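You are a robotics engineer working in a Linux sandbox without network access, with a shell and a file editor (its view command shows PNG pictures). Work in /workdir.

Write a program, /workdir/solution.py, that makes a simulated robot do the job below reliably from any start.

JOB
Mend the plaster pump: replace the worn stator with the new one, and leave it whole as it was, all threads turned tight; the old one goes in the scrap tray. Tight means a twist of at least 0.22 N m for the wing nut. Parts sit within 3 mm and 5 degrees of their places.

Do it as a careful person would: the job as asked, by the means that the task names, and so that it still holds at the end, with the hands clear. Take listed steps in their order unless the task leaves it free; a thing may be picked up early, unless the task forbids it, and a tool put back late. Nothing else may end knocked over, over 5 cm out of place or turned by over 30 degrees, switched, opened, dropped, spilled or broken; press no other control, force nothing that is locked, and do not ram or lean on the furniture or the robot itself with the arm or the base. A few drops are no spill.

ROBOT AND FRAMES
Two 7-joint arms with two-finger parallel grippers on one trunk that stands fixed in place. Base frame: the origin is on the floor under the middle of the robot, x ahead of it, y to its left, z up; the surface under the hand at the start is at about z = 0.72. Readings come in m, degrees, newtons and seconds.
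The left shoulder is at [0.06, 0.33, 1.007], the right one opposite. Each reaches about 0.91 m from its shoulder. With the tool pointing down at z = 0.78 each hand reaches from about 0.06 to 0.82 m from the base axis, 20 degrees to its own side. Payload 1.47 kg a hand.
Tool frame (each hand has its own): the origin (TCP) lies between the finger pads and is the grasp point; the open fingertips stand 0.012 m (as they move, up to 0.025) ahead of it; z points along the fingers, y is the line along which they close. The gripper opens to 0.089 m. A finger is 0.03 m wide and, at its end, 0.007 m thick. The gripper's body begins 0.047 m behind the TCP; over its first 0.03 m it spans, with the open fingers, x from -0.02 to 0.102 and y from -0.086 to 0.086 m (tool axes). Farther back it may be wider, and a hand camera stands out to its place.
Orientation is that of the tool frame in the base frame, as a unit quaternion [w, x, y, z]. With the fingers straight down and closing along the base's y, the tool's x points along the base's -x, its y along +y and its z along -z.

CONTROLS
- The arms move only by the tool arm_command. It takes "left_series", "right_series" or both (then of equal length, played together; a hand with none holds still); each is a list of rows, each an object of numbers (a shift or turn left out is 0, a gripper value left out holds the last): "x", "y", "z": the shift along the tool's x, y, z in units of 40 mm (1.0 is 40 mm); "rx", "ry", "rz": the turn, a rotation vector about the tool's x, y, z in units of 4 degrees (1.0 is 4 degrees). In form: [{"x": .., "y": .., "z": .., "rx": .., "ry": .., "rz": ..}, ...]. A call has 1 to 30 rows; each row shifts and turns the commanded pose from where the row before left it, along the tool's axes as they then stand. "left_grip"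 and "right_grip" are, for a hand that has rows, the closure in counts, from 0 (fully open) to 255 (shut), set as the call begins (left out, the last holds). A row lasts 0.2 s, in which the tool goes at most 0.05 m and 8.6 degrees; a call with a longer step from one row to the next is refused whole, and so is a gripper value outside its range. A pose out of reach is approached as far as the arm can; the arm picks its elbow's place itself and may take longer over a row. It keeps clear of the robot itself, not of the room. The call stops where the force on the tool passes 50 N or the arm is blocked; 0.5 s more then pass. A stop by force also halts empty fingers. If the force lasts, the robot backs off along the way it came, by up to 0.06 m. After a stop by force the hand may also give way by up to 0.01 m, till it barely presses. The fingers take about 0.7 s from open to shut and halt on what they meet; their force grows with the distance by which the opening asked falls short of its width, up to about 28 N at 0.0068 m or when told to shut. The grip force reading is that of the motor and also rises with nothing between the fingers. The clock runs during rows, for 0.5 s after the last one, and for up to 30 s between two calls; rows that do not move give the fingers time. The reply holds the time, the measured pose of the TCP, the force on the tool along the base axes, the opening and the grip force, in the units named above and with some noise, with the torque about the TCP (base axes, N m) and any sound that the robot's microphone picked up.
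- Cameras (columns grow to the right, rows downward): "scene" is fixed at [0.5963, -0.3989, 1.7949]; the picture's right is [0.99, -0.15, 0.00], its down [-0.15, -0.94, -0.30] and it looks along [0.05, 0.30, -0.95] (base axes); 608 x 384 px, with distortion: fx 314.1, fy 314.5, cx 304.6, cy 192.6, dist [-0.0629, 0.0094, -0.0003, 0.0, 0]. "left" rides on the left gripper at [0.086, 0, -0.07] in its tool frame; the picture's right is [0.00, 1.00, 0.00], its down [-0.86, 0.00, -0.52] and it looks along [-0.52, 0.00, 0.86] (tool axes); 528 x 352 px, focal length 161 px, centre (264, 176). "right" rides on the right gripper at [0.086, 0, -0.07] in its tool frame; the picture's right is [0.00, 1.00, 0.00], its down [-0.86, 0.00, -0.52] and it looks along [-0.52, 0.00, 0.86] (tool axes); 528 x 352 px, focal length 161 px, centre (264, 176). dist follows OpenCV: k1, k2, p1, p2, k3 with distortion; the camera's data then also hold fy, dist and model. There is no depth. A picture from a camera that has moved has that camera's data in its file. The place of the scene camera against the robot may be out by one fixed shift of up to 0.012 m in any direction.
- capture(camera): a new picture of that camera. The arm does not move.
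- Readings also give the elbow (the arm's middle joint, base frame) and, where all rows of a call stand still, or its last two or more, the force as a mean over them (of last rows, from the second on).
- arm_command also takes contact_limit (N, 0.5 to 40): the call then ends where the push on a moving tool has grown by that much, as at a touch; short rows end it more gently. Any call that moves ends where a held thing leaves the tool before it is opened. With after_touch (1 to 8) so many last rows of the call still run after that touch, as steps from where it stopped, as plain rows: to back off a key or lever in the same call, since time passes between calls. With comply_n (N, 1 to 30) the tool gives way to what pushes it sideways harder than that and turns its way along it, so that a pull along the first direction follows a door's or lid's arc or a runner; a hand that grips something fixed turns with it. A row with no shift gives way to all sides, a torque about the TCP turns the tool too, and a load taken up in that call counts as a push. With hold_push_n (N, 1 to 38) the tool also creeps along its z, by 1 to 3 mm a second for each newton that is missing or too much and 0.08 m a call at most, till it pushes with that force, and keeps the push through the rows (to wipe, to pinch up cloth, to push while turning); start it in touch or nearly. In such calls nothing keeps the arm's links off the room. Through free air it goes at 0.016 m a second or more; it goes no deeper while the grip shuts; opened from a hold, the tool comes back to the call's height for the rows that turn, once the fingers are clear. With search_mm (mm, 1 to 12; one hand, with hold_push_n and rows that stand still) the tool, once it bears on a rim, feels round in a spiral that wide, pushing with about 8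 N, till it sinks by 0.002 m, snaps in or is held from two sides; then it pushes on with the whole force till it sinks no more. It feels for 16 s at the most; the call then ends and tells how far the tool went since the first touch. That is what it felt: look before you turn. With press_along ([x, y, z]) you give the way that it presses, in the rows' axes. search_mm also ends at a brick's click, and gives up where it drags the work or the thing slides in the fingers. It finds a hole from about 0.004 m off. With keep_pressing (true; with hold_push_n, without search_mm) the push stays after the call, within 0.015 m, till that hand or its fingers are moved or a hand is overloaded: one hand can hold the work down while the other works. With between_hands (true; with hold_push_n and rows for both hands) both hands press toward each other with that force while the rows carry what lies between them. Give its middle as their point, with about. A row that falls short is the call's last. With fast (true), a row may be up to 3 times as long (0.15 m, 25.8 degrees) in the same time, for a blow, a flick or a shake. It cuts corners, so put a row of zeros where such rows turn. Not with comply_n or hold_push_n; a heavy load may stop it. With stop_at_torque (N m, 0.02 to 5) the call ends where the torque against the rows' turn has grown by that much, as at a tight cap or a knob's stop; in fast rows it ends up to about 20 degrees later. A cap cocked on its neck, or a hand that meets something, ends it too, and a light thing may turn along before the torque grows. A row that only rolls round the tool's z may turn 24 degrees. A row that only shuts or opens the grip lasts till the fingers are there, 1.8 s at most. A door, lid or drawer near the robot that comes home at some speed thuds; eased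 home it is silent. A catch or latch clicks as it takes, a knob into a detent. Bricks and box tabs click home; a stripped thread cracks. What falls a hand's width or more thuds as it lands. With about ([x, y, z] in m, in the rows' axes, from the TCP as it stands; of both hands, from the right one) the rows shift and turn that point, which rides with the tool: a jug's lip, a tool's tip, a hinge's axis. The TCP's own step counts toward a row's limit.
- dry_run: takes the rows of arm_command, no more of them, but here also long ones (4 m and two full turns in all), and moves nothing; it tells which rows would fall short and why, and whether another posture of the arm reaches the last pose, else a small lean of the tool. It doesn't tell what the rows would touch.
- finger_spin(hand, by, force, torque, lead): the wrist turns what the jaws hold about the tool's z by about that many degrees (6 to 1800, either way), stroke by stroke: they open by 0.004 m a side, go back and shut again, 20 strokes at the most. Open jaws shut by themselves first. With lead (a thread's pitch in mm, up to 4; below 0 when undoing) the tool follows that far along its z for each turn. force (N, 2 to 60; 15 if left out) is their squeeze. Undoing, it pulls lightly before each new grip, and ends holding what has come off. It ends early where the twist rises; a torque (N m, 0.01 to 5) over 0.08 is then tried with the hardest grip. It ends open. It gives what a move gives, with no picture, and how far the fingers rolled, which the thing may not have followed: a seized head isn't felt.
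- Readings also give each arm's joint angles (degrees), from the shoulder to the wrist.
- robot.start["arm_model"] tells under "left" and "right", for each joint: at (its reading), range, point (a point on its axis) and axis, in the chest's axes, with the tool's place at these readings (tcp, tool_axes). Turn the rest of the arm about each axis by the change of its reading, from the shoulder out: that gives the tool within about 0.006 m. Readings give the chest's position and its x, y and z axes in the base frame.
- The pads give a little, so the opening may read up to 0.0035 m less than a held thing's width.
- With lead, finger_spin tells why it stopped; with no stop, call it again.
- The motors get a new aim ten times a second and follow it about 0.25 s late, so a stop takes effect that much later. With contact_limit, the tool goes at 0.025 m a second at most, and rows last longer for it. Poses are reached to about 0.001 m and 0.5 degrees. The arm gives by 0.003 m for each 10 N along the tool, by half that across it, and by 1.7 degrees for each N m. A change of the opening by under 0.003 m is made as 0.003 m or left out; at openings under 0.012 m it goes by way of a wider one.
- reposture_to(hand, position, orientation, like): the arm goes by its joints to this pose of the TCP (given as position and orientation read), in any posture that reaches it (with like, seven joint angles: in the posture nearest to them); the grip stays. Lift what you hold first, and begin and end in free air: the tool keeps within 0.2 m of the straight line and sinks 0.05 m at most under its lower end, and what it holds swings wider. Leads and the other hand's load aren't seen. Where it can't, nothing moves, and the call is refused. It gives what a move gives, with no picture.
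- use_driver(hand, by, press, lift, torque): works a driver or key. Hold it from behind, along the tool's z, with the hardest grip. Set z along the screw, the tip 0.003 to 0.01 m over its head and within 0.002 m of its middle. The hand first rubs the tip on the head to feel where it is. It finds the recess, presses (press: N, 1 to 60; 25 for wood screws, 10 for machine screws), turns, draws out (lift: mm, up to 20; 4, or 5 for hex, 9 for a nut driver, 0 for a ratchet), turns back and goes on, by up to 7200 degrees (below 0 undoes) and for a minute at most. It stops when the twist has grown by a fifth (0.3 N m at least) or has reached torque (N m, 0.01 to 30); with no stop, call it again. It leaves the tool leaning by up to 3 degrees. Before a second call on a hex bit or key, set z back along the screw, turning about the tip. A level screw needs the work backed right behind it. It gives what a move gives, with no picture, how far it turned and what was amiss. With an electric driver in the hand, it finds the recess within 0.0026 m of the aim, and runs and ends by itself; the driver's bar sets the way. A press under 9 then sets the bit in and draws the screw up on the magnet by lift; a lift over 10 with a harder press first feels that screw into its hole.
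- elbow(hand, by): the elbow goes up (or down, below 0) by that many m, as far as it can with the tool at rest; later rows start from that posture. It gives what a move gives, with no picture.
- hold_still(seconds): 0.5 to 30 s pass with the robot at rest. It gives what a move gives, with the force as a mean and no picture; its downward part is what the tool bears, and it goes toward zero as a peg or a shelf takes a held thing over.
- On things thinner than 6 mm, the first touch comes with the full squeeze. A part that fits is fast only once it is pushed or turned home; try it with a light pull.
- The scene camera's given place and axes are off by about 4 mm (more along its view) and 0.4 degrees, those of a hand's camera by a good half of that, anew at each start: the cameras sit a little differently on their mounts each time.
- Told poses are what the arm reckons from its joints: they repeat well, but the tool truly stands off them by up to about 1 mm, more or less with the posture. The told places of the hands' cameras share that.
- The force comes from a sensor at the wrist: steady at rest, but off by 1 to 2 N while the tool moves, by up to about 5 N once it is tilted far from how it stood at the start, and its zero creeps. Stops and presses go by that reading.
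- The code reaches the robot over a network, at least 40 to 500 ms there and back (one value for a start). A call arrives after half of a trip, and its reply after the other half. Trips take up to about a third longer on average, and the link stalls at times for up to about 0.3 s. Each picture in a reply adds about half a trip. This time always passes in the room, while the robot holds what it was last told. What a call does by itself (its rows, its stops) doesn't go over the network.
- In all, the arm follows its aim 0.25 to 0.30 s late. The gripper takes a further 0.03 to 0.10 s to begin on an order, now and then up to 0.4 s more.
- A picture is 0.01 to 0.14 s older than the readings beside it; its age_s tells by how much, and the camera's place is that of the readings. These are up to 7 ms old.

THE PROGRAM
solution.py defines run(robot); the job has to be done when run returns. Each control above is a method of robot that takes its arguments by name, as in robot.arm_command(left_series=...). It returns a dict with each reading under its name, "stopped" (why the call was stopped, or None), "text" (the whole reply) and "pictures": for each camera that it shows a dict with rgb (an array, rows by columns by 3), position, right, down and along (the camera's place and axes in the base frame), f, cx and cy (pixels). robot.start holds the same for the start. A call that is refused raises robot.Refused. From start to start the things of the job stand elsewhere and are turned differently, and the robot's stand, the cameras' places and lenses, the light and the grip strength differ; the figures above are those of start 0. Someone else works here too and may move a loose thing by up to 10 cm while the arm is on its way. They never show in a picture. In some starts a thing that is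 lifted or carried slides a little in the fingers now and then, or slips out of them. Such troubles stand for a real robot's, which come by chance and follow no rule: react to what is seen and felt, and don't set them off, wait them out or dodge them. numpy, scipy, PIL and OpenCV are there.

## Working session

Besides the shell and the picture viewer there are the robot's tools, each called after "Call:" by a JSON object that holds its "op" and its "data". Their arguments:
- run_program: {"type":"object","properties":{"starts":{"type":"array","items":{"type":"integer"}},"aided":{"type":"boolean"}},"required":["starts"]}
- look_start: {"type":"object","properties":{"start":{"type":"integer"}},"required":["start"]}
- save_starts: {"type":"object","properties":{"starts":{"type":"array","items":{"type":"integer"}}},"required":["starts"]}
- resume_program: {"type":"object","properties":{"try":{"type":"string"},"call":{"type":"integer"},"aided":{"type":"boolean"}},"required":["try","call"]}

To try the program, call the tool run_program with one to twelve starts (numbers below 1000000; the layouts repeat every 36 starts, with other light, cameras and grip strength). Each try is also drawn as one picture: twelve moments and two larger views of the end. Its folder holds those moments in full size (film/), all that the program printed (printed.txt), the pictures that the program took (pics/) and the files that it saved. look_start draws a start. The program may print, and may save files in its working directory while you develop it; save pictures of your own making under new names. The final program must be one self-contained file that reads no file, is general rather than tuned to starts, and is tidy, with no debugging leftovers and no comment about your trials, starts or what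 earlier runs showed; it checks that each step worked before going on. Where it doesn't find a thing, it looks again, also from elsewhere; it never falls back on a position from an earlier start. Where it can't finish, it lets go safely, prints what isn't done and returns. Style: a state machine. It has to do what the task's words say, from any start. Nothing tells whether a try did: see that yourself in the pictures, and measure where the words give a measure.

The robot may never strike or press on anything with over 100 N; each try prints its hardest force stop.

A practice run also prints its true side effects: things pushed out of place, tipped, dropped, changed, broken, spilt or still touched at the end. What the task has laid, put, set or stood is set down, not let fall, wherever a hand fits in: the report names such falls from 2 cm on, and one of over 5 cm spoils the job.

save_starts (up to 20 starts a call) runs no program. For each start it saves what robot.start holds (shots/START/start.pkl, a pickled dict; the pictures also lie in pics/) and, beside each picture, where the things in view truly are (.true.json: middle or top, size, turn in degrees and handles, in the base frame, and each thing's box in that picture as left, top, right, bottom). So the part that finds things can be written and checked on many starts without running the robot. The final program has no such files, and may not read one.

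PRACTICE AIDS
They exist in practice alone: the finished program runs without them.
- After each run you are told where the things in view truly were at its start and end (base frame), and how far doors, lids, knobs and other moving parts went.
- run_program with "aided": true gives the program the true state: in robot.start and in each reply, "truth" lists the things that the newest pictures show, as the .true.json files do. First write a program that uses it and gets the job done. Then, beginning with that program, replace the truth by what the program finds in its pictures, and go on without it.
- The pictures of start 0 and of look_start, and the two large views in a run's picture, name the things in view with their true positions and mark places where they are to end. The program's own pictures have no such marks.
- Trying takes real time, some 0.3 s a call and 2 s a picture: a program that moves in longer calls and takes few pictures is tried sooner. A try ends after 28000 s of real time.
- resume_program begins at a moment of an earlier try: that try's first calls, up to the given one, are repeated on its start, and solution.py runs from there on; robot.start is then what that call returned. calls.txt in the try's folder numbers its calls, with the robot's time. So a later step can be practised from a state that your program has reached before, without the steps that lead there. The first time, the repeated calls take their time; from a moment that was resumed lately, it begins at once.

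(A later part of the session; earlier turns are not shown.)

```bash
cd /workdir && cat src/i_job.py; cat dev/wrap.py dev/build.py dev/lg.sh
```

```text
# ---------------------------------------------------------------- the job

class Job:
    """The state machine: each state does one step, checks it and returns the next state."""

    SNUG, TIGHT = 0.12, 0.34        # N m
    MOST_TROUBLES, MOST_STEPS = 24, 240

    def __init__(self, robot):
        self.robot = robot
        self.arms = {hand: Arm(robot, hand) for hand in ('left', 'right')}
        self.arm = self.site = None
        self.views = [View(picture, None if camera == 'scene' else FULL_OPENING)
                      for camera, picture in robot.start['pictures'].items()]

    def run(self):
        state, troubles = self.find_pump, 0
        for _ in range(self.MOST_STEPS):
            try:
                state = state()
                if not state:
                    return
            except (Trouble, self.robot.Refused) as trouble:
                print(f'{state.__name__}: {trouble}')
                troubles += 1
                if isinstance(trouble, Impasse) or troubles > self.MOST_TROUBLES:
                    break
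                if not self.site or not self.site.bench:
                    state = self.find_pump
                else:
                    state = self.unwind if isinstance(trouble, OutOfReach) else self.recover
        with contextlib.suppress(Trouble, self.robot.Refused):
            self.give_up()

    # -- getting to know the place

    def overview(self, arm, point):
        """Three views all round from high over a point."""
        arm.home(at_height(arm.within(point, 0.28, 0.56), 1.07))
        views = [arm.look()]
        for degrees in (-120, 240):
            arm.roll(degrees)
            views.append(arm.look())
        return views

    def find_pump(self):
        for guess in pump_candidates(self.views):
            arm, idle = (self.arms[hand] for hand in ('left', 'right')[::1 if guess.p[1] > 0 else -1])
            idle.stow()
            views = self.overview(arm, guess.p)
            pump = fit_pump(views, guess, arm.mount)
            if pump:
                self.arm, self.views, self.site = arm, views, Site(arm, pump)
                return self.survey
            arm.mount[:] = 0
        for arm in self.arms.values():
            arm.stow()
        self.views = [View(self.robot.capture(camera='scene')['pictures']['scene'])]
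        for arm in self.arms.values():
            self.views += self.overview(arm, np.array([0.55, 0.3 * arm.side, BENCH]))
            arm.stow()
        raise Trouble('the pump was not found')

    def survey(self):
        """Close views of the pump: its exact pose, its wings, and what stands round it."""
        arm, rough = self.arm, self.site.pump
        arm.move(tool_pose(at_height(rough.p, 0.955), arm.azimuth(rough.p) + 120))
        close = [arm.look()]
        for _ in range(2):
            arm.roll(-120)
            close.append(arm.look())
        views = self.views + close
        pump = refine(PUMP, rough, views, mount=arm.mount, reaches=(4, 3, 2.5, 2, 1.5, 1.5))[0]
        site = self.site = Site(arm, pump)
        for nut in site.nuts:
            poses = [nut.seat * Pose((0, 0, 0), turn('z', yaw)) for yaw in range(0, 180, 10)]
            nut.pose = refine(NUT, sweep(NUT, poses, close, 0, 1, site.prisms(nut))[0][1], close, (5,))[0]
        site.tray = find_tray([view.mask(site.prisms()) for view in views], pump.p, 0.35)
        spots = NEW_STATOR.spots(views, [], NEW_STATOR.grid(pump.p, 0.35), BENCH, site.prisms())
        fits = [fit for _, spot in spots for fit in NEW_STATOR.fits(views, spot, NEW_STATOR.rests[:1], site.prisms())]
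        loose = [prism for nut in site.nuts for prism in NUT.placed(nut.pose)]
        if fits:
            site.new.pose = Pose.upright(max(fits, key=lambda fit: fit[0])[1](STATOR.middle), BENCH)
            site.new.place = 'bench'
            loose += STATOR.placed(site.new.pose)
        site.bench = Bench(views, pump.p, site.prisms(), loose)
        return self.choose

    def choose(self):
        """The next step, from where the parts are."""
        site = self.site
        if self.arm.contorted:
            with contextlib.suppress(Trouble, self.robot.Refused):
                self.arm.stow()
        if not site.tray:
            return self.locate_tray
        if site.at('astray'):
            return self.look_for_part
        if site.at('fallen'):
            return self.stand_up
        if site.worn.place == 'pump':
            if any(nut.place == 'pump' for nut in site.nuts):
                return self.unscrew_nut
            if site.flange.place == 'pump':
                return self.lift_flange
        if site.worn.place != 'tray':
            return self.scrap_stator
        if site.new.place != 'pump':
            return self.fit_stator
        if site.flange.place != 'pump':
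            return self.fit_flange
        if any(nut.place == 'pump' and nut.turned > 360 for nut in site.nuts):
            return self.run_nut_down
        if any(nut.place != 'pump' for nut in site.nuts):
            return self.start_nut
        if not all(nut.tight for nut in site.nuts):
            return self.tighten
        return self.inspect

    def locate_tray(self):
        site = self.site
        for point in site.pump([(-0.2, 0, 0), (0, -0.2, 0), (0.2, 0, 0)]):
            site.tray = find_tray([view.mask(site.prisms()) for view in site.scan(point)], point, 0.35)
            if site.tray:
                return self.choose
        raise Impasse('the scrap tray is not to be found')

    # -- taking the pump apart

    def unscrew_nut(self):
        site, arm = self.site, self.arm
        nut = next(nut for nut in site.nuts if nut.place == 'pump')
        site.close_in(nut)
        limit = nut.turned + 2 * THREAD
        while nut.turned < limit:
            site.screw(nut, 180, 8 if nut.turned < 45 else 22.5)
            if nut.turned > THREAD:
                grasp, arm.carried = arm.aim, arm.opening
                nut.hold(arm.pose)
                if not arm.feel(0.012, step=0.002):
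                    site.park(nut)
                    return self.choose
                nut.place = 'pump'
                arm.move(grasp, 0.002)
        raise Trouble('the nut does not come off')

    def lift_flange(self):
        self.site.pick(self.site.flange)
        self.site.park(self.site.flange)
        return self.choose

    def scrap_stator(self):
        site, arm, worn = self.site, self.arm, self.site.worn
        site.pick(worn)
        rest = site.rest_for(worn)[1]
        for _ in range(3):
            spots = [site.tray((x, y, 0)) for x in (-0.018, 0, 0.018) for y in (-0.018, 0, 0.018)]
            poses = [Pose.upright(spot, TRAY_FLOOR, yaw) * rest for spot in spots for yaw in range(0, 360, 15)]
            merit = site.rate([pose * worn.in_hand.inverse() for pose in poses], arm.opening, worn)[1]
            pose = poses[np.argmax(merit - [0.3 * apart(pose(STATOR.middle), site.tray.p) for pose in poses])]
            site.travel(pose.lifted(0.1) * worn.in_hand.inverse(), exactly=False)
            if not site.update_tray([arm.look().mask(STATOR.placed(arm.pose * worn.in_hand))]):
                break
        site.put_down(worn, pose, 'tray')
        if worn.place != 'tray' or not WORN_STATOR.confirm([arm.look()], pose, site.prisms(worn)):
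            worn.pose = site.search(worn, site.scan(pose.p), pose.p, 0.2) or pose
            worn.place = 'tray' if site.in_tray(worn) else 'bench'
        return self.choose

    # -- putting it together

    def fit(self, part, height, push, reach_mm):
        if self.site.pick(part) and self.site.over_seat(part, height):
            self.site.push_home(part, push, reach_mm)
        else:
            self.site.park(part)
        return self.choose

    def fit_stator(self):
        return self.fit(self.site.new, 0.105, 8, 5)

    def fit_flange(self):
        return self.fit(self.site.flange, 0.035, 6, 3)

    def start_nut(self):
        """Set a nut on its rod, give it half a turn and pull to feel that the thread has it."""
        site, arm = self.site, self.arm
        nut = next(nut for nut in site.nuts if nut.place != 'pump')
        if not site.pick(nut):
            site.park(nut)
            return self.choose
        rod = at_height(nut.seat.p, ROD_TOP)
        site.travel(tool_pose(rod + UP * (nut.GRIP + 0.022), arm.azimuth(rod) + 90))
        arm.feel(-0.017, 3)
        arm.wiggle_in(6, 4)
        arm.roll(-180, -PITCH / 2, per_row=8, axis=rod)
        if not arm.feel(0.006, step=0.002):
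            raise Trouble('the nut did not take the thread')
        nut.turned = THREAD - 180
        site.let_go(nut, Pose.upright(rod, NUT_SEAT + PITCH * nut.turned / 360, heading_of(arm.aim)), 'pump')
        return self.choose

    def run_nut_down(self):
        """The first nut goes down to its old height, so that the flange stays level; the second till it bears."""
        site, arm = self.site, self.arm
        nut = next(nut for nut in site.nuts if nut.place == 'pump' and nut.turned > 360)
        end = -THREAD / 2 if all(other.place == 'pump' for other in site.nuts) else 1
        site.close_in(nut)
        snags = 0
        while nut.turned > end:
            if site.screw(nut, -180, 22.5 if nut.turned > 500 else 8, stop_at_torque=self.SNUG):
                snags += 1
                if nut.turned < 360:
                    break
                if snags > 4:
                    raise Trouble('the nut runs stiffly')
        site.let_go(nut, nut.pose, 'pump')
        return self.choose

    def tighten(self):
        """Both nuts in turn, twice, since each one's pull bears on the other."""
        site, arm = self.site, self.arm
        for nut in site.nuts + site.nuts:
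            site.close_in(nut)
            zero = arm.twist
            for _ in range(0 if nut.tight else 12):
                if site.screw(nut, -50, 2, stop_at_torque=self.TIGHT - 0.06):
                    break
            for _ in range(20):
                site.screw(nut, -2 if nut.tight else -3)
                turning = arm.twist
                arm.pause()
                twist = (turning + arm.twist) / 2 - zero
                if twist > self.TIGHT:
                    break
            else:
                raise Trouble('the nut does not get tight')
            print(f'nut tightened to {twist:.2f} N m')
            nut.tight = True
            site.let_go(nut, nut.pose, 'pump')
        return self.choose

    def inspect(self):
        site = self.site
        views = site.scan(site.pump.p)
        site.check_loose(views, site.pump.p, 0.4)
        if site.at('astray'):
            return self.choose
        for part in site.nuts + [site.flange]:
            fit = part.kind.settle([part.pose], views, 0.003, site.prisms(part), (0, 1, 2, 5))
            if not fit or np.linalg.norm(fit[1].p - part.seat.p) > 0.003:
                print(f'the {part.name} was felt to be home, but the pictures do not confirm it')
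        self.arm.stow()
        print('the pump is mended')
        return None

    # -- when things go wrong

    def unwind(self):
        """Rise clear of everything and take the posture that leaves the arm most room."""
        arm = self.arm
        if not arm.carried:
            arm.release()
        arm.stow()
        return self.recover

    def recover(self):
        """Get the hand free and empty."""
        site, arm = self.site, self.arm
        part = site.at('hand')
        if part and arm.slipped and arm.grips:      # caught again farther up, so it hangs lower
            arm.carried = arm.opening
            part.in_hand = arm.pose.inverse() * (arm.pose * part.in_hand).lifted(-0.02)
        rise = float(np.clip(0.97 - arm.aim.p[2], 0, 0.04))
        if part and arm.grips and not arm.feel(rise, 15, 0.005):
            site.park(part)
            return self.choose
        if part:
            part.pose, part.place = arm.pose * part.in_hand, 'astray'
        arm.release()
        arm.back_off(rise)
        return self.choose

    def look_for_part(self):
        """Find a part that was dropped or moved, and see whether it can be used as it lies."""
        site = self.site
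        part = site.at('astray')
        site.find(part)
        opening = site.worn.place == 'pump'
        on_rod = part in site.nuts and part.stands and apart(part.pose.p, part.seat.p) < 0.003
        if on_rod and (opening or part.turned < THREAD):
            part.place = 'pump'
        elif part is site.worn:
            part.place = 'tray' if site.in_tray(part) else 'bench'
        elif part.stands and (part.shape.lowest(part.pose) < BENCH + 0.003 or not opening):
            part.place = 'bench'
        else:
            part.place = 'fallen'
        return self.choose

    def stand_up(self):
        """Stand a fallen part on the bench, or as nearly as one grasp allows; first move what is in the way."""
        site = self.site
        part = site.at('fallen')
        part = site.in_the_way(part) or part
        site.pick(part)
        site.park(part)
        return self.choose

    def give_up(self):
        site, arm = self.site, self.arm
        if not site:
            print('not done: the pump was not found')
            return
        steps = {'worn stator in the tray': site.worn.place == 'tray', 'new stator fitted': site.new.place == 'pump',
                 'flange on': site.flange.place == 'pump', 'nuts tight': all(nut.tight for nut in site.nuts)}
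        print('not done:', ', '.join(step for step, done in steps.items() if not done) or 'the last check')
        arm.carried = None
        if site.at('hand') and arm.grips:
            arm.feel(BENCH - arm.aim.p[2], step=0.005)
        arm.release()
        arm.feel(max(0.0, site.HIGH - arm.aim.p[2]), 10, 0.005)


def run(robot):
    Job(robot).run()


# ======== development wrapper ========
import pickle as _pk, time as _time, traceback as _tb, sys as _sys
_real_run = run
DROP = __DROP__; MAXDROP = 2
class _Spy:
    def __init__(s, r):
        s.r = r; s.start = r.start; s.Refused = r.Refused; s.n = 0; s.log = open('log.txt', 'w'); s.pics = 0; s.clock = 0; s.dropped = set(); s.recs = []
    def _who(s):
        f = _sys._getframe(2); names = []
        while f:
            if f.f_code.co_name not in ('run', '_command', 'follow', '<module>', 'call', 'move'): names.append(f.f_code.co_name)
            if f.f_code.co_name == 'run': break
            f = f.f_back
        return '/'.join(names[::-1])
    def inject(s, name, k, who):
        site = s.job.site
        if not DROP or name != 'arm_command' or not who.endswith('travel') or not site or not site.at('hand') or 'stand_up' in who: return
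        key = [x for x in k if x.endswith('_series')][0]; rows = k[key]; part = site.at('hand'); tag = (id(part), site.worn.place == 'tray')
        if len(rows) < 9 or tag in s.dropped or len(s.dropped) >= MAXDROP: return
        rng = np.random.default_rng(int(abs(site.pump.p[0]) * 1e7) % 100000 + s.n)
        if rng.random() > DROP.get(part.name, 0): return
        s.dropped.add(tag); cut = int(rng.integers(2, len(rows) - 2)); g = key[:-6] + 'grip'
        amp = float(rng.choice([0.2, 1.0])); wob = dict(ry=amp * float(rng.uniform(-2, 2)), rx=amp * float(rng.uniform(-1, 1)))
        s.r.arm_command(**{key: rows[:cut] + [wob]})
        s.r.arm_command(**{key: rows[cut:cut + 2], g: 0 if s.opening > 0.03 else 150})
        s.r.arm_command(**{key: [dict(z=-0.3, ry=-wob['ry'], rx=-wob['rx'])]})
        rep = s.r.arm_command(**{key: [{}] * 2, g: 255}); rep = dict(rep, stopped='INJECTED DROP'); print('inject', part.name, cut, len(rows))
        return rep
    def __getattr__(s, name):
        def call(**k):
            s.n += 1; who = s._who()
            rep = s.inject(name, k, who) or getattr(s.r, name)(**k)
            if name == 'capture':
                s.pics += 1
                pic = {c: dict(p, rgb=cv2.imencode('.png', np.asarray(p['rgb']))[1]) for c, p in rep['pictures'].items()}
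                _pk.dump({'pictures': pic, 'truth': rep.get('truth'), 'who': who, 'opening': s.opening, 'site': s.job.site and dict(pump=(s.job.site.pump.p, s.job.site.pump.R), tray=s.job.site.tray and (s.job.site.tray.p, s.job.site.tray.R), parts=[(p.place, p.pose.p, p.pose.R, p.in_hand and (p.in_hand.p, p.in_hand.R)) for p in s.job.site.parts]), 'mount': s.job.arms.get(k['camera'], s.job.arms['left']).mount.copy()}, open('p%03d.pkl' % s.n, 'wb'))
                print(s.n, who, 'PIC', file=s.log)
            else:
                h = k.get('hand') or ('left' if 'left_series' in k else 'right')
                if h + '_position' in rep:
                    s.clock = rep['clock']; s.opening = rep[h + '_opening']
                    w, x, y, z = rep[h + '_orientation']; P = Pose(rep[h + '_position'], Rotation.from_quat([x, y, z, w]).as_matrix())
                    ex = [l for l in rep['text'].split('\n') if l and not l.startswith(('clock', 'left_', 'right_', 'chest', 'stopped')) and 'allow a turn' not in l]
                    print(s.n, 't%.0f' % s.clock, who, 'r%d' % len(k.get(h + '_series', [])), rep[h + '_position'], 'h%.1f l%.0f' % (wrap(heading_of(P)), P.lean), 'F', rep[h + '_ft_force'], 'T%.2f' % rep[h + '_torque'][2], 'o%.4f' % s.opening,
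                          'J', [round(j) for j in rep[h + '_joint angles']], (rep.get('stopped') or '')[:170], ex or '', file=s.log)
                    s.recs.append((s.n, s.clock, who, P.p, P.R, s.opening, rep.get('truth')))
            T = {}
            for t in rep.get('truth') or []:
                if t['name'] in ('wing nut', 'outlet flange', 'worn stator', 'new stator', 'worm scrap'): T.setdefault(t['name'][:5], []).append((t.get('centre') or t.get('top'), t.get('yaw'), t.get('tilt')))
            ch = {k2: v for k2, v in T.items() if s.T.get(k2) != v}; s.T.update(T)
            if ch: print('      #', ch, file=s.log)
            s.log.flush()
            return rep
        return call
def run(robot):
    spy = _Spy(robot); spy.T = {}; spy.opening = 0.0888; t0 = _time.time()
    _pk.dump(robot.start, open('start.pkl', 'wb'))
    job = spy.job = Job(spy)
    import builtins
    real_bg = Site.best_grasp; shifted = []
    def bg(site, part):
        rng = np.random.default_rng(int(abs(site.pump.p[0]) * 1e7) % 100000 + spy.n)
        if part.place == 'bench' and not shifted and rng.random() < DROP.get('shift', 0):
            a = rng.uniform(0, 6.28); d = rng.uniform(0.02, 0.1); shifted.append(1)
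            part.pose = part.pose.shifted(np.array([np.cos(a) * d, np.sin(a) * d, 0])); print('inject shift', part.name, round(d, 3))
        return real_bg(site, part)
    Site.best_grasp = bg
    def say(*a):
        builtins.print('[%d t%.0f]' % (spy.n, spy.clock), *a); builtins.print('!!!', *a, file=spy.log)
    globals()['print'] = lambda *a, **k: builtins.print(*a, **k) if k else say(*a)
    try:
        job.run()
    except Exception:
        builtins.print(_tb.format_exc()[-900:])
    _pk.dump(spy.recs, open('recs.pkl', 'wb'))
    builtins.print('calls', spy.n, 'pics', spy.pics, 'clock', spy.clock, 'real %.0f' % (_time.time() - t0))
import sys; sys.path.insert(0,'/workdir/dev')
import cat
s=cat.source()
if len(sys.argv)>1: s+=open('/workdir/dev/wrap.py').read().replace('__DROP__',sys.argv[2] if len(sys.argv)>2 else '{}')
open('/workdir/solution.py','w').write(s); compile(s,'solution.py','exec'); print(len(s.split('\n')),'lines')
#!/bin/bash
# lg.sh run from to
awk -v a=$2 -v b=$3 '/^[0-9]/{n=$1} n>=a&&n<=b' /workdir/runs/$1/log.txt | sed -E 's/stopped in row ([0-9]+) \([a-z]+ hand\): (.{25}).*/STOP\1 \2/; s/hover_over/ho/; s/close_in/ci/; s/travel/tr/; s/, /,/g' | if [ -z "$4" ]; then sed 's/J \[[^]]*\]//'; else cat; fi | cut -c1-230
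```

```bash
cd /workdir && ls runs | tail -14; dev/lg.sh 024_start112 38 58 j; cat dev/rl.py
```

```text
023_start110
023_start111
024_start112
024_start113
024_start114
024_start115
024_start116
024_start117
024_start118
024_start119
024_start120
024_start121
024_start122
024_start123
38 t101 unscrew_nut/screw/roll r11 [0.6164,-0.0998,0.9001] h122.3 l0 F [2.1,2.2,0.3] T-0.05 o0.0044 J [11,30,14,89,-8,63,-95]  
      # {'wing ': [([0.617,-0.1,0.874],-58.0,0),([0.699,-0.182,0.867],-45.0,0)]}
39 t105 unscrew_nut/screw/roll r11 [0.6164,-0.1006,0.8998] h-57.6 l0 F [0.0,0.4,-0.2] T0.00 o0.0504 J [33,30,-14,89,8,63,75]  
40 t108 unscrew_nut/screw/roll r11 [0.6167,-0.1001,0.901] h122.3 l0 F [4.0,2.4,-0.4] T-0.05 o0.0044 J [11,29,15,89,-8,62,-95]  
      # {'wing ': [([0.617,-0.1,0.874],122.0,0),([0.699,-0.182,0.867],-45.0,0)]}
41 t112 unscrew_nut/screw/roll r11 [0.6159,-0.1012,0.9002] h-57.7 l0 F [0.2,0.6,0.1] T-0.01 o0.0504 J [33,29,-14,89,8,63,75]  
42 t115 unscrew_nut/screw/roll r11 [0.6165,-0.0999,0.901] h122.5 l0 F [1.6,2.7,0.1] T-0.05 o0.0044 J [10,30,15,89,-8,63,-95]  
      # {'wing ': [([0.617,-0.1,0.875],-58.0,0),([0.699,-0.182,0.867],-45.0,0)]}
43 t118 unscrew_nut/screw/roll r11 [0.6161,-0.1002,0.9011] h-57.8 l0 F [-0.2,0.9,0.3] T-0.01 o0.0512 J [33,29,-13,89,8,63,76]  
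44 t122 unscrew_nut/screw/roll r11 [0.6166,-0.1005,0.9015] h122.5 l0 F [0.3,1.0,0.4] T-0.02 o0.0044 J [10,29,15,89,-8,62,-95]  
      # {'wing ': [([0.617,-0.101,0.875],122.0,0),([0.699,-0.182,0.867],-45.0,0)]}
45 t124 unscrew_nut/feel r7 [0.6159,-0.1008,0.9139] h122.4 l0 F [-0.1,0.0,-0.6] T-0.01 o0.0044 J [10,28,15,88,-8,64,-95]  
      # {'wing ': [([0.616,-0.101,0.887],122.0,0),([0.699,-0.182,0.867],-45.0,0)]}
!!! unscrew_nut: row 27 steps farther than a row can; nothing moved
47 t127 recover/feel r4 [0.6157,-0.1011,0.9302] h122.4 l0 F [0.1,0.3,-0.4] T-0.01 o0.0000 J [10,28,15,87,-8,66,-95] STOP4 the held thing left the t
      # {'wing ': [([0.617,-0.1,0.875],122.0,0),([0.699,-0.182,0.867],-45.0,0)]}
!!! recover: the part slipped out of the fingers
48 t128 recover/release/jaws/pause r2 [0.6158,-0.1009,0.9305] h122.4 l0 F [0.3,0.6,0.0] T-0.01 o0.0239 J [10,28,15,87,-8,66,-95]  
49 t129 recover/back_off r2 [0.6158,-0.1011,0.9696] h122.5 l0 F [0.2,0.5,-0.2] T-0.01 o0.0239 J [10,27,16,82,-7,72,-96]  
50 t131 look_for_part/find/scan/tr r6 [0.6159,-0.1009,0.9698] h114.7 l0 F [0.0,0.3,0.0] T-0.01 o0.0239 J [11,27,15,82,-7,73,-88]  
51 t133 look_for_part/find/scan/jaws/pause r2 [0.6159,-0.1009,0.9697] h114.7 l0 F [0.0,0.2,0.0] T-0.01 o0.0888 J [11,27,15,82,-7,73,-88]  
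52 look_for_part/find/scan/look PIC
53 t136 look_for_part/find/scan/roll r6 [0.6158,-0.1006,0.9694] h-127.0 l0 F [0.0,0.4,0.1] T-0.01 o0.0888 J [-21,80,111,76,-85,113,-175]  
54 look_for_part/find/scan/look PIC
55 t138 look_for_part/find/scan/roll r6 [0.6155,-0.102,0.9693] h-126.5 l0 F [0.0,0.6,0.2] T-0.01 o0.0888 J [-20,84,116,76,-90,117,-176]  ['right hand out of reach,approached as far as the arm can: row 1 (row 1: joint 7 at its end 
!!! look_for_part: the arm does not get there
56 t139 unwind/stow/feel r7 [0.616,-0.1034,0.9724] h-127.0 l0 F [0.1,0.6,0.1] T-0.01 o0.0888 J [-19,86,119,76,-93,119,-175]  ['right hand out of reach,approached as far as the arm can: row 2 (row 2: joint 7 at its end (1 is at the
57 t148 unwind/stow r19 [0.476,-0.1598,1.08] h-126.5 l0 F [0.3,0.6,-0.2] T-0.01 o0.0888 J [-31,82,134,97,-73,132,-158]  
58 t152 unwind/stow/home r0 [0.3002,-0.36,1.2002] h-7.1 l0 F [-0.1,0.2,-0.1] T-0.01 o0.0888 J [-7,-38,0,110,0,107,0]  
import sys; sys.path.insert(0,'/workdir/dev')
from t_fit import *
def pv(run,n,mount=True):
    r=pickle.load(open(f'/workdir/runs/{run}/p{n:03d}.pkl','rb')); c,p=list(r['pictures'].items())[0]; p=dict(p,rgb=cv2.imdecode(p['rgb'],1))
    op=r['opening']+(0.012 if 'measure' in r['who'] else 0)
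    v=S.View(p,None if c=='scene' else op,r['mount'] if mount and c!='scene' else None); v.truth=r['truth']; v.who=r['who']; return v
def bgr(v): return v.rgb[:,:,::-1].astype(np.uint8)
def tru(v,name): return [t for t in v.truth if t['name']==name]
def site_of(run,n):
    r=pickle.load(open(f'/workdir/runs/{run}/p{n:03d}.pkl','rb'))['site']
    class A: pass
    s=S.Site(A(),S.Pose(*r['pump'])); s.tray=r['tray'] and S.Pose(*r['tray'])
    for part,(pl,p,R,ih) in zip(s.parts,r['parts']):
        part.place=pl; part.pose=S.Pose(p,R); part.in_hand=ih and S.Pose(*ih)
    return s
import glob
def pics(run):
    out=[]
    for f in sorted(glob.glob(f'/workdir/runs/{run}/p[0-9]*.pkl')): out.append((int(f.split('/')[-1][1:-4]),pickle.load(open(f,'rb'))['who']))
    return sorted(out)
_B={}
def bench_of(run):
    if run not in _B:
        P=pics(run); ns=[n for n,w in P if w.startswith(('find_pump','survey'))][-6:]; nxt=[n for n,w in P if n>ns[-1]][0]
        s=site_of(run,nxt); s0=S.Site(s.arm,s.pump); s0.tray=s.tray; s0.new.pose,s0.new.place=s.new.pose,s.new.place
        m=pickle.load(open(f'/workdir/runs/{run}/p{nxt:03d}.pkl','rb'))['mount']; V=[pv(run,n) for n in ns]
        for v in V: v.remount(m)
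        _B[run]=S.Bench(V,s.pump.p,s0.prisms(),s0.new.shape.placed(s0.new.pose)+[q for n in s0.nuts for q in S.Shape([S.Prism(S.circle(0.02),0,0.023)]).placed(n.seat)])
    return _B[run]
def scans(run):
    ns=[n for n,w in pics(run) if 'scan' in w]; return [ns[i:i+3] for i in range(0,len(ns)-2,3)]
```

```bash
cd /workdir && dev/lg.sh 024_start122 200 290 j | cut -c1-260
```

```text
200 look_for_part/find/scan/look PIC
201 t553 start_nut/pick/ci/tr r30 [0.5443,0.2973,0.9697] h-85.1 l15 F [0.8,0.2,-0.3] T0.03 o0.0889 J [-17,6,29,110,-18,70,-67]  
202 t555 start_nut/pick/ci/tr r6 [0.544,0.2966,0.8075] h-92.1 l15 F [0.7,0.6,-0.2] T0.03 o0.0889 J [-17,20,27,122,-34,47,-59]  
203 start_nut/pick/ci/look PIC
204 t557 start_nut/pick/ci/align r1 [0.5445,0.297,0.808] h-91.6 l15 F [0.7,0.5,0.1] T0.03 o0.0889 J [-17,20,27,121,-34,47,-58]  
205 t558 start_nut/pick/ci/align r1 [0.5446,0.2957,0.808] h-91.6 l15 F [0.5,0.5,0.0] T0.03 o0.0889 J [-17,20,27,121,-34,48,-58]  
206 t561 start_nut/pick/ci r12 [0.5452,0.3115,0.7493] h-91.6 l15 F [0.0,0.4,0.1] T0.01 o0.0627 J [-15,28,22,122,-41,41,-54]  
207 t563 start_nut/pick/take/jaws/pause r2 [0.5449,0.3117,0.7491] h-91.6 l15 F [-0.1,0.5,-0.1] T0.00 o0.0387 J [-15,28,22,122,-41,41,-54]  
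      # {'wing ': [([0.545,0.315,0.732],-2.0,1),([0.64,0.29,0.731],-30.0,0)]}
208 t565 start_nut/pick/feel r7 [0.5445,0.3118,0.7796] h-91.6 l15 F [0.2,0.5,-0.5] T0.02 o0.0387 J [-16,24,24,122,-37,44,-57]  
      # {'wing ': [([0.544,0.315,0.762],-2.0,1),([0.64,0.29,0.731],-30.0,0)]}
209 t566 start_nut/pick/pause r2 [0.5447,0.3116,0.7795] h-91.6 l15 F [0.1,0.5,-0.7] T0.01 o0.0387 J [-16,24,24,122,-37,44,-57]  
210 t572 start_nut/park/put_down/tr r20 [0.5446,0.2655,0.7939] h0.1 l15 F [0.8,0.6,0.3] T0.05 o0.0387 J [-10,29,19,108,-8,60,13]  
      # {'wing ': [([0.541,0.265,0.774],90.0,1),([0.64,0.29,0.731],-30.0,0)]}
211 t573 start_nut/park/put_down/align r1 [0.5441,0.2656,0.7787] h0.1 l15 F [0.6,1.0,0.2] T0.04 o0.0387 J [-10,31,19,108,-9,58,13]  
      # {'wing ': [([0.541,0.266,0.759],90.0,1),([0.64,0.29,0.731],-30.0,0)]}
212 t574 start_nut/park/put_down/align r1 [0.5438,0.2664,0.7797] h0.1 l15 F [0.4,0.6,0.0] T0.03 o0.0387 J [-10,31,19,108,-9,58,13]  
      # {'wing ': [([0.54,0.266,0.76],90.0,1),([0.64,0.29,0.731],-30.0,0)]}
213 t578 start_nut/park/put_down/feel r28 [0.5439,0.2661,0.7512] h0.1 l15 F [0.7,0.7,0.1] T0.04 o0.0387 J [-9,34,18,108,-10,55,14] STOP16 the force on the tool cha
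      # {'wing ': [([0.54,0.266,0.732],90.0,1),([0.64,0.29,0.731],-30.0,0)]}
214 t579 start_nut/park/put_down/let_go/release/jaws/pause r2 [0.5439,0.2661,0.7511] h0.1 l15 F [0.5,0.6,-0.1] T0.04 o0.0627 J [-9,34,18,108,-10,55,14]  
      # {'wing ': [([0.54,0.266,0.731],90.0,0),([0.64,0.29,0.731],-30.0,0)]}
215 t580 start_nut/park/put_down/let_go/back_off r4 [0.5595,0.2658,0.8092] h0.1 l15 F [0.4,1.0,-0.2] T0.05 o0.0627 J [-9,30,18,103,-8,63,12]  
216 t585 start_nut/pick/ci/tr r20 [0.5407,0.2659,0.8183] h-89.8 l0 F [0.7,0.2,-0.1] T0.02 o0.0627 J [-20,17,28,124,-12,41,-74]  
217 start_nut/pick/ci/look PIC
218 t586 start_nut/pick/ci/align r1 [0.5403,0.2664,0.8181] h-90.6 l0 F [0.4,0.7,-0.2] T0.02 o0.0627 J [-20,17,28,124,-12,41,-74]  
219 t590 start_nut/pick/ci r12 [0.541,0.2667,0.7582] h-90.6 l0 F [0.5,0.4,0.0] T0.00 o0.0288 J [-19,26,26,125,-20,33,-69]  
220 t591 start_nut/pick/take/jaws/pause r2 [0.5409,0.2667,0.758] h-90.6 l0 F [0.4,0.5,-0.1] T0.02 o0.0044 J [-19,26,26,125,-20,33,-69]  
      # {'wing ': [([0.54,0.266,0.732],89.0,0),([0.64,0.29,0.731],-30.0,0)]}
221 t593 start_nut/pick/feel r7 [0.5407,0.2664,0.7878] h-90.6 l0 F [0.0,0.0,-0.1] T0.00 o0.0000 J [-21,22,28,125,-17,37,-71] STOP7 the held thing left the t
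      # {'wing ': [([0.514,0.256,0.728],131.0,90),([0.64,0.29,0.731],-30.0,0)]}
!!! start_nut: the part slipped out of the fingers
222 t595 recover/release/jaws/pause r2 [0.5407,0.2664,0.7879] h-90.6 l0 F [0.2,0.3,-0.1] T0.00 o0.0240 J [-21,22,28,125,-17,37,-71]  
223 t596 recover/back_off r2 [0.5398,0.2667,0.8272] h-90.6 l0 F [0.5,0.2,-0.5] T0.00 o0.0240 J [-22,16,31,124,-12,42,-74]  
224 t599 look_for_part/find/scan/tr r12 [0.5398,0.2666,0.9704] h-127.4 l0 F [0.6,0.2,-0.5] T0.00 o0.0240 J [-25,3,33,114,-2,64,-119]  
225 t601 look_for_part/find/scan/jaws/pause r2 [0.5398,0.2666,0.9704] h-127.4 l0 F [0.6,0.4,-0.4] T0.01 o0.0889 J [-25,3,33,114,-2,64,-119]  
226 look_for_part/find/scan/look PIC
227 t603 look_for_part/find/scan/roll r6 [0.54,0.2662,0.9699] h-7.5 l0 F [0.3,0.7,0.0] T0.00 o0.0889 J [-19,3,27,114,-1,64,1]  
228 look_for_part/find/scan/look PIC
229 t605 look_for_part/find/scan/roll r6 [0.5399,0.2668,0.9699] h112.7 l0 F [0.5,0.6,-0.4] T0.01 o0.0889 J [-14,3,22,114,-1,64,121]  
230 look_for_part/find/scan/look PIC
231 t643 stand_up/pick/ci/tr r30 [0.5152,0.2565,0.9698] h-106.8 l0 F [0.1,0.6,-0.5] T0.01 o0.0889 J [-12,-2,21,119,1,63,-98]  
232 t645 stand_up/pick/ci/tr r9 [0.5116,0.2542,0.8046] h-138.3 l0 F [0.4,0.1,0.5] T0.01 o0.0889 J [-9,13,18,131,-7,36,-124]  
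233 stand_up/pick/ci/look PIC
234 t647 stand_up/pick/ci/align r1 [0.5113,0.2549,0.8046] h-138.2 l0 F [0.6,0.5,-0.1] T0.00 o0.0889 J [-9,13,18,131,-7,36,-124]  
235 t648 stand_up/pick/ci/align r1 [0.5123,0.2538,0.8049] h-137.7 l0 F [0.5,0.4,0.1] T0.01 o0.0889 J [-9,14,18,130,-7,37,-123]  
236 t651 stand_up/pick/ci r13 [0.5118,0.2543,0.7448] h-137.7 l0 F [0.1,0.4,-0.1] T0.01 o0.0627 J [-7,22,15,131,-12,28,-119]  
237 t652 stand_up/pick/take/jaws/pause r2 [0.5118,0.2543,0.7448] h-137.7 l0 F [0.1,0.5,0.1] T0.01 o0.0387 J [-7,22,15,131,-12,28,-119]  
      # {'wing ': [([0.514,0.256,0.728],130.0,90),([0.64,0.29,0.731],-30.0,0)]}
238 t654 stand_up/pick/feel r7 [0.5113,0.2544,0.7744] h-137.7 l0 F [-0.1,0.4,-0.6] T0.01 o0.0387 J [-8,18,17,131,-10,33,-121]  
      # {'wing ': [([0.514,0.257,0.758],130.0,90),([0.64,0.29,0.731],-30.0,0)]}
239 t656 stand_up/pick/pause r2 [0.5115,0.2545,0.7743] h-137.7 l0 F [0.0,0.3,-0.5] T0.01 o0.0387 J [-8,18,17,131,-10,33,-121]  
240 t661 stand_up/park/put_down/tr r22 [0.672,0.1534,0.7925] h-105.7 l65 F [1.3,0.8,0.1] T-0.13 o0.0387 J [-18,69,28,62,36,79,-123]  ['the left forearm leant on something,up to 12 N']
      # {'wing ': [([0.668,0.14,0.782],179.0,25),([0.64,0.29,0.731],-30.0,0)]}
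241 t662 stand_up/park/put_down/align r1 [0.6773,0.1529,0.7897] h-105.7 l65 F [1.2,0.8,0.4] T-0.12 o0.0387 J [-17,70,28,60,35,79,-124]  ['the left forearm leant on something,up to 39 N','hardest press of base,trunk or arm so far: 
      # {'wing ': [([0.674,0.14,0.779],179.0,26),([0.64,0.29,0.731],-30.0,0)]}
242 t663 stand_up/park/put_down/align r1 [0.6773,0.153,0.7885] h-106.2 l65 F [1.7,0.7,0.1] T-0.19 o0.0387 J [-17,70,28,60,35,80,-124] STOP1 the arm was blocked (fore
      # {'outle': [([0.564,0.415,0.869],0.0,0)],'wing ': [([0.674,0.14,0.778],179.0,26),([0.64,0.29,0.731],-30.0,0)]}
!!! stand_up: the arm was stopped (STOP1 the arm was blocked (fore
243 t666 recover/feel r9 [0.6769,0.1534,0.8281] h-106.2 l65 F [1.2,0.8,0.0] T-0.11 o0.0385 J [-18,65,28,62,36,81,-122]  ['hardest press of base,trunk or arm so far: 55 N','stops so far: 1']
      # {'wing ': [([0.673,0.14,0.818],179.0,26),([0.64,0.29,0.731],-30.0,0)]}
244 t668 recover/park/put_down/tr r6 [0.6439,0.1535,0.8677] h-106.2 l65 F [1.4,1.0,-0.1] T-0.14 o0.0385 J [-22,55,30,76,38,79,-122]  ['hardest press of base,trunk or arm so far: 55 N','stops so far: 1']
      # {'wing ': [([0.64,0.14,0.857],179.0,25),([0.64,0.29,0.731],-30.0,0)]}
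245 t672 recover/park/put_down/tr r16 [0.6488,0.1528,0.7988] h-106.1 l65 F [1.1,0.9,0.1] T-0.10 o0.0385 J [-21,63,29,73,36,76,-126]  ['the left forearm leant on something,up to 24 N','hardest press of base,trunk or arm so far: 55 
      # {'wing ': [([0.645,0.14,0.788],179.0,26),([0.64,0.29,0.731],-30.0,0)]}
246 t673 recover/park/put_down/align r1 [0.654,0.1508,0.7949] h-106.3 l64 F [1.1,0.6,-0.2] T-0.11 o0.0385 J [-20,64,29,71,36,75,-127]  ['the left forearm leant on something,up to 50 N','hardest press of base,trunk or arm so far: 5
      # {'wing ': [([0.651,0.138,0.784],178.0,26),([0.64,0.29,0.731],-30.0,0)]}
247 t674 recover/park/put_down/align r2 [0.6544,0.1513,0.795] h-106.3 l64 F [1.2,0.5,-0.4] T-0.14 o0.0385 J [-20,64,29,71,36,75,-127] STOP2 the arm was blocked (fore
      # {'new s': [([0.565,0.415,0.796],107.0,0)],'wing ': [([0.651,0.138,0.785],178.0,26),([0.64,0.29,0.731],-30.0,0)]}
!!! recover: the arm was stopped (STOP2 the arm was blocked (fore
248 t677 recover/feel r9 [0.6548,0.1516,0.8342] h-106.2 l64 F [1.4,1.1,-0.2] T-0.14 o0.0385 J [-21,60,30,73,36,76,-125]  ['hardest press of base,trunk or arm so far: 56 N','stops so far: 2']
      # {'new s': [([0.565,0.414,0.796],107.0,0)],'wing ': [([0.651,0.138,0.824],179.0,26),([0.64,0.29,0.731],-30.0,0)]}
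249 t679 recover/park/put_down/tr r6 [0.6725,0.1543,0.7921] h-106.1 l65 F [1.4,0.8,-0.1] T-0.14 o0.0385 J [-18,69,29,62,34,79,-123]  ['the left forearm leant on something,up to 10 N','hardest press of base,trunk or arm so far: 56 
      # {'wing ': [([0.669,0.141,0.782],179.0,25),([0.64,0.29,0.731],-30.0,0)]}
250 t680 recover/park/put_down/align r1 [0.6779,0.153,0.7888] h-106.1 l64 F [1.4,0.8,0.1] T-0.14 o0.0385 J [-18,70,29,60,34,79,-123]  ['the left forearm leant on something,up to 38 N','hardest press of base,trunk or arm so far: 56
      # {'wing ': [([0.674,0.14,0.779],179.0,26),([0.64,0.29,0.731],-30.0,0)]}
251 t681 recover/park/put_down/align r1 [0.6772,0.1531,0.7885] h-106.0 l64 F [1.2,0.4,-0.1] T-0.14 o0.0385 J [-18,70,29,60,34,79,-123] STOP1 the arm was blocked (fore
      # {'outle': [([0.564,0.416,0.869],0.0,0)],'wing ': [([0.674,0.14,0.778],179.0,26),([0.64,0.29,0.731],-30.0,0)]}
!!! recover: the arm was stopped (STOP1 the arm was blocked (fore
252 t684 recover/feel r9 [0.6768,0.1538,0.8277] h-106.0 l64 F [0.7,0.7,0.3] T-0.07 o0.0385 J [-19,66,30,63,34,80,-121]  ['hardest press of base,trunk or arm so far: 56 N','stops so far: 3']
      # {'wing ': [([0.673,0.141,0.817],179.0,26),([0.64,0.29,0.731],-30.0,0)]}
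253 t686 recover/park/put_down/tr r6 [0.644,0.1548,0.8672] h-105.8 l65 F [1.0,1.0,0.0] T-0.08 o0.0385 J [-24,55,32,76,37,78,-121]  ['hardest press of base,trunk or arm so far: 56 N','stops so far: 3']
      # {'wing ': [([0.64,0.142,0.857],179.0,25),([0.64,0.29,0.731],-30.0,0)]}
254 t690 recover/park/put_down/tr r16 [0.6497,0.1525,0.7992] h-106.1 l65 F [1.2,1.0,0.1] T-0.12 o0.0385 J [-22,63,30,73,35,75,-125]  ['the left forearm leant on something,up to 26 N','hardest press of base,trunk or arm so far: 56 
      # {'wing ': [([0.646,0.139,0.789],179.0,26),([0.64,0.29,0.731],-30.0,0)]}
255 t691 recover/park/put_down/align r1 [0.6545,0.1506,0.7956] h-106.2 l64 F [1.0,1.1,-0.2] T-0.07 o0.0385 J [-21,64,30,71,34,75,-126]  ['the left forearm leant on something,up to 51 N','hardest press of base,trunk or arm so far: 
      # {'wing ': [([0.651,0.138,0.785],179.0,26),([0.64,0.29,0.731],-30.0,0)]}
256 t692 recover/park/put_down/align r2 [0.655,0.15,0.795] h-106.3 l64 F [1.0,1.0,-0.3] T-0.09 o0.0385 J [-21,64,31,71,34,75,-126] STOP2 the arm was blocked (fore
      # {'new s': [([0.565,0.415,0.796],107.0,0)],'wing ': [([0.652,0.137,0.785],179.0,26),([0.64,0.29,0.731],-30.0,0)]}
!!! recover: the arm was stopped (STOP2 the arm was blocked (fore
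257 t695 recover/feel r9 [0.6553,0.1509,0.8344] h-106.3 l64 F [1.0,0.8,0.0] T-0.10 o0.0385 J [-22,60,32,73,35,76,-124]  ['the left forearm leant on something,up to 5 N','hardest press of base,trunk or arm so far: 57 N','stops so f
      # {'wing ': [([0.652,0.138,0.824],179.0,26),([0.64,0.29,0.731],-30.0,0)]}
258 t698 recover/park/put_down/tr r6 [0.6706,0.1552,0.7943] h-106.2 l65 F [1.4,0.9,0.1] T-0.14 o0.0385 J [-19,69,30,62,33,79,-122] STOP6 the arm was blocked; the 
      # {'wing ': [([0.667,0.142,0.784],179.0,25),([0.64,0.29,0.731],-30.0,0)]}
!!! recover: the arm was stopped (STOP6 the arm was blocked; the 
259 t700 recover/feel r9 [0.6702,0.1551,0.8351] h-106.2 l65 F [0.9,1.1,-0.2] T-0.07 o0.0385 J [-20,65,31,64,34,80,-119]  ['hardest press of base,trunk or arm so far: 57 N','stops so far: 5']
      # {'wing ': [([0.666,0.142,0.825],179.0,25),([0.64,0.29,0.731],-30.0,0)]}
260 t702 recover/park/put_down/tr r5 [0.6429,0.1537,0.8649] h-106.2 l65 F [1.2,1.0,-0.2] T-0.12 o0.0385 J [-24,56,33,77,36,78,-121]  ['hardest press of base,trunk or arm so far: 57 N','stops so far: 5']
      # {'wing ': [([0.639,0.141,0.854],179.0,25),([0.64,0.29,0.731],-30.0,0)]}
261 t706 recover/park/put_down/tr r15 [0.6486,0.1527,0.8006] h-106.2 l65 F [0.9,0.8,0.4] T-0.08 o0.0385 J [-22,63,32,73,34,74,-125]  ['the left forearm leant on something,up to 26 N','hardest press of base,trunk or arm so far: 57 
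      # {'wing ': [([0.645,0.14,0.79],179.0,26),([0.64,0.29,0.731],-30.0,0)]}
262 t707 recover/park/put_down/align r1 [0.6548,0.1504,0.7964] h-106.2 l64 F [0.8,1.2,-0.1] T-0.05 o0.0385 J [-22,64,32,72,33,74,-126]  ['the left forearm leant on something,up to 51 N','hardest press of base,trunk or arm so far: 
      # {'wing ': [([0.651,0.137,0.786],179.0,26),([0.64,0.29,0.731],-30.0,0)]}
263 t708 recover/park/put_down/align r2 [0.6552,0.1504,0.7963] h-106.3 l64 F [0.9,1.1,0.0] T-0.07 o0.0385 J [-22,64,32,72,33,74,-126] STOP2 the arm was blocked (fore
      # {'wing ': [([0.652,0.137,0.786],179.0,26),([0.64,0.29,0.731],-30.0,0)]}
!!! recover: the arm was stopped (STOP2 the arm was blocked (fore
264 t710 recover/feel r9 [0.6551,0.1513,0.8363] h-106.3 l64 F [0.8,0.5,-0.3] T-0.09 o0.0385 J [-23,60,33,74,34,75,-124]  ['the left forearm leant on something,up to 5 N','hardest press of base,trunk or arm so far: 57 N','stops so 
      # {'wing ': [([0.652,0.138,0.826],179.0,26),([0.64,0.29,0.731],-30.0,0)]}
265 t713 recover/park/put_down/tr r6 [0.6713,0.1537,0.7939] h-106.2 l65 F [0.9,1.2,0.0] T-0.07 o0.0385 J [-20,70,31,62,32,78,-122]  ['the left forearm leant on something,up to 15 N','hardest press of base,trunk or arm so far: 57 N
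      # {'wing ': [([0.668,0.141,0.783],179.0,26),([0.64,0.29,0.731],-30.0,0)]}
266 t714 recover/park/put_down/align r1 [0.6767,0.1524,0.7908] h-106.2 l64 F [1.1,1.1,-0.3] T-0.10 o0.0385 J [-19,71,32,60,31,78,-122]  ['the left forearm leant on something,up to 40 N','hardest press of base,trunk or arm so far: 
      # {'wing ': [([0.673,0.139,0.78],179.0,26),([0.64,0.29,0.731],-30.0,0)]}
267 t715 recover/park/put_down/align r1 [0.6781,0.1528,0.7911] h-106.0 l64 F [1.1,0.6,0.4] T-0.12 o0.0385 J [-19,70,32,61,31,78,-122] STOP1 the arm was blocked (fore
      # {'outle': [([0.564,0.416,0.869],0.0,1)],'wing ': [([0.675,0.139,0.78],179.0,26),([0.64,0.29,0.731],-30.0,0)]}
!!! recover: the arm was stopped (STOP1 the arm was blocked (fore
268 t718 recover/feel r9 [0.6782,0.1532,0.8306] h-105.9 l64 F [0.7,0.3,0.2] T-0.08 o0.0385 J [-20,66,33,63,32,79,-120]  ['the left forearm leant on something,up to 5 N','hardest press of base,trunk or arm so far: 57 N','stops so f
      # {'outle': [([0.564,0.416,0.869],0.0,0)],'wing ': [([0.675,0.14,0.82],179.0,26),([0.64,0.29,0.731],-30.0,0)]}
269 t720 recover/park/put_down/tr r6 [0.644,0.1538,0.8606] h-105.9 l65 F [1.2,1.1,-0.2] T-0.12 o0.0385 J [-25,56,34,77,35,77,-121]  ['hardest press of base,trunk or arm so far: 57 N','stops so far: 7']
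      # {'wing ': [([0.64,0.141,0.85],179.0,25),([0.64,0.29,0.731],-30.0,0)]}
270 t724 recover/park/put_down/tr r15 [0.6498,0.152,0.8011] h-106.2 l65 F [1.2,0.7,-0.2] T-0.13 o0.0385 J [-23,64,33,73,33,74,-125]  ['the left forearm leant on something,up to 30 N','hardest press of base,trunk or arm so far: 57 
      # {'wing ': [([0.646,0.139,0.791],179.0,26),([0.64,0.29,0.731],-30.0,0)]}
271 t725 recover/park/put_down/align r1 [0.6559,0.1498,0.7976] h-106.3 l64 F [0.9,1.0,-0.3] T-0.07 o0.0385 J [-22,65,33,72,32,74,-125] STOP1 the arm was blocked (fore
      # {'wing ': [([0.653,0.137,0.787],179.0,26),([0.64,0.29,0.731],-30.0,0)]}
!!! recover: the arm was stopped (STOP1 the arm was blocked (fore
272 t728 recover/feel r9 [0.6543,0.1507,0.8372] h-106.1 l64 F [1.3,0.6,-0.2] T-0.15 o0.0385 J [-24,60,34,74,33,75,-123]  ['the left forearm leant on something,up to 5 N','hardest press of base,trunk or arm so far: 57 N','stops so 
      # {'wing ': [([0.651,0.138,0.827],179.0,26),([0.64,0.29,0.731],-30.0,0)]}
273 t730 recover/park/put_down/tr r6 [0.6699,0.1551,0.796] h-106.1 l64 F [1.2,1.1,-0.1] T-0.11 o0.0385 J [-21,68,33,65,31,76,-124] STOP6 the arm was blocked; the 
      # {'wing ': [([0.666,0.142,0.785],179.0,26),([0.64,0.29,0.731],-30.0,0)]}
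!!! recover: the arm was stopped (STOP6 the arm was blocked; the 
274 t733 recover/feel r9 [0.6673,0.1547,0.8357] h-106.1 l64 F [1.6,1.2,-0.3] T-0.16 o0.0385 J [-23,63,34,68,32,77,-122]  ['hardest press of base,trunk or arm so far: 57 N','stops so far: 9']
      # {'wing ': [([0.664,0.141,0.825],179.0,26),([0.64,0.29,0.731],-30.0,0)]}
275 t735 recover/park/put_down/tr r5 [0.6407,0.1537,0.8645] h-106.1 l64 F [1.1,0.9,-0.1] T-0.10 o0.0385 J [-26,55,36,80,34,75,-123]  ['hardest press of base,trunk or arm so far: 57 N','stops so far: 9']
      # {'wing ': [([0.637,0.141,0.854],179.0,26),([0.64,0.29,0.731],-30.0,0)]}
276 t739 recover/park/put_down/tr r16 [0.6503,0.1518,0.8012] h-106.2 l64 F [1.2,1.0,0.4] T-0.12 o0.0385 J [-24,63,34,75,32,72,-127]  ['the left forearm leant on something,up to 31 N','hardest press of base,trunk or arm so far: 57 
      # {'wing ': [([0.647,0.139,0.791],179.0,27),([0.64,0.29,0.731],-30.0,0)]}
277 t740 recover/park/put_down/align r1 [0.6552,0.1499,0.7983] h-106.4 l64 F [1.0,0.8,-0.3] T-0.10 o0.0385 J [-24,64,34,74,32,72,-127] STOP1 the arm was blocked (fore
      # {'wing ': [([0.652,0.137,0.788],179.0,27),([0.64,0.29,0.731],-30.0,0)]}
!!! recover: the arm was stopped (STOP1 the arm was blocked (fore
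278 t742 recover/feel r9 [0.652,0.1508,0.8383] h-106.4 l64 F [1.0,1.0,-0.1] T-0.09 o0.0385 J [-25,59,36,77,32,73,-125]  ['the left forearm leant on something,up to 5 N','hardest press of base,trunk or arm so far: 57 N','stops so f
      # {'wing ': [([0.649,0.138,0.828],179.0,27),([0.64,0.29,0.731],-30.0,0)]}
279 t745 recover/park/put_down/tr r6 [0.6698,0.1552,0.7963] h-106.4 l64 F [0.8,0.4,-0.2] T-0.08 o0.0385 J [-22,67,34,68,30,74,-126] STOP6 the arm was blocked; the 
      # {'wing ': [([0.667,0.142,0.786],179.0,27),([0.64,0.29,0.731],-30.0,0)]}
!!! recover: the arm was stopped (STOP6 the arm was blocked; the 
280 t748 recover/feel r9 [0.6665,0.1553,0.8368] h-106.3 l64 F [1.2,0.6,0.3] T-0.12 o0.0385 J [-24,62,35,71,31,75,-124]  ['hardest press of base,trunk or arm so far: 57 N','stops so far: 11']
      # {'wing ': [([0.664,0.142,0.826],179.0,27),([0.64,0.29,0.731],-30.0,0)]}
281 t750 recover/park/put_down/tr r5 [0.6372,0.1534,0.8634] h-106.4 l64 F [0.7,0.6,0.2] T-0.07 o0.0000 J [-28,54,37,82,34,72,-125] STOP5 the held thing left the t
      # {'wing ': [([0.736,0.182,0.728],25.0,90),([0.64,0.29,0.731],-30.0,0)]}
!!! recover: the part slipped out of the fingers
282 t751 recover/release/jaws/pause r2 [0.6371,0.1536,0.8635] h-106.4 l64 F [0.9,1.0,0.3] T-0.08 o0.0240 J [-28,54,37,82,34,72,-125]  ['hardest press of base,trunk or arm so far: 57 N','stops so far: 11']
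283 t752 recover/back_off r3 [0.6458,0.1878,0.8808] h-106.4 l64 F [1.0,1.0,0.0] T-0.10 o0.0240 J [-30,54,36,78,32,78,-124]  ['hardest press of base,trunk or arm so far: 57 N','stops so far: 11']
284 t757 look_for_part/find/scan/tr r18 [0.625,0.1406,0.9701] h-138.6 l5 F [0.0,0.3,0.4] T0.01 o0.0240 J [-5,24,30,90,-15,66,-111]  ['hardest press of base,trunk or arm so far: 57 N','stops so far: 11']
285 t759 look_for_part/find/scan/jaws/pause r2 [0.6251,0.1408,0.97] h-138.6 l5 F [0.2,0.5,0.4] T0.00 o0.0889 J [-5,24,30,90,-15,66,-111]  ['hardest press of base,trunk or arm so far: 57 N','stops so far: 11']
286 look_for_part/find/scan/look PIC
287 t761 look_for_part/find/scan/roll r6 [0.6252,0.1407,0.969] h-18.0 l5 F [0.2,0.5,0.0] T0.01 o0.0889 J [9,21,12,90,-7,64,5]  ['hardest press of base,trunk or arm so far: 57 N','stops so far: 11']
288 look_for_part/find/scan/look PIC
289 t763 look_for_part/find/scan/roll r6 [0.6252,0.141,0.9695] h101.8 l5 F [-0.1,0.2,-0.4] T0.00 o0.0889 J [23,21,-4,91,0,64,120]  ['hardest press of base,trunk or arm so far: 57 N','stops so far: 11']
290 look_for_part/find/scan/look PIC
```

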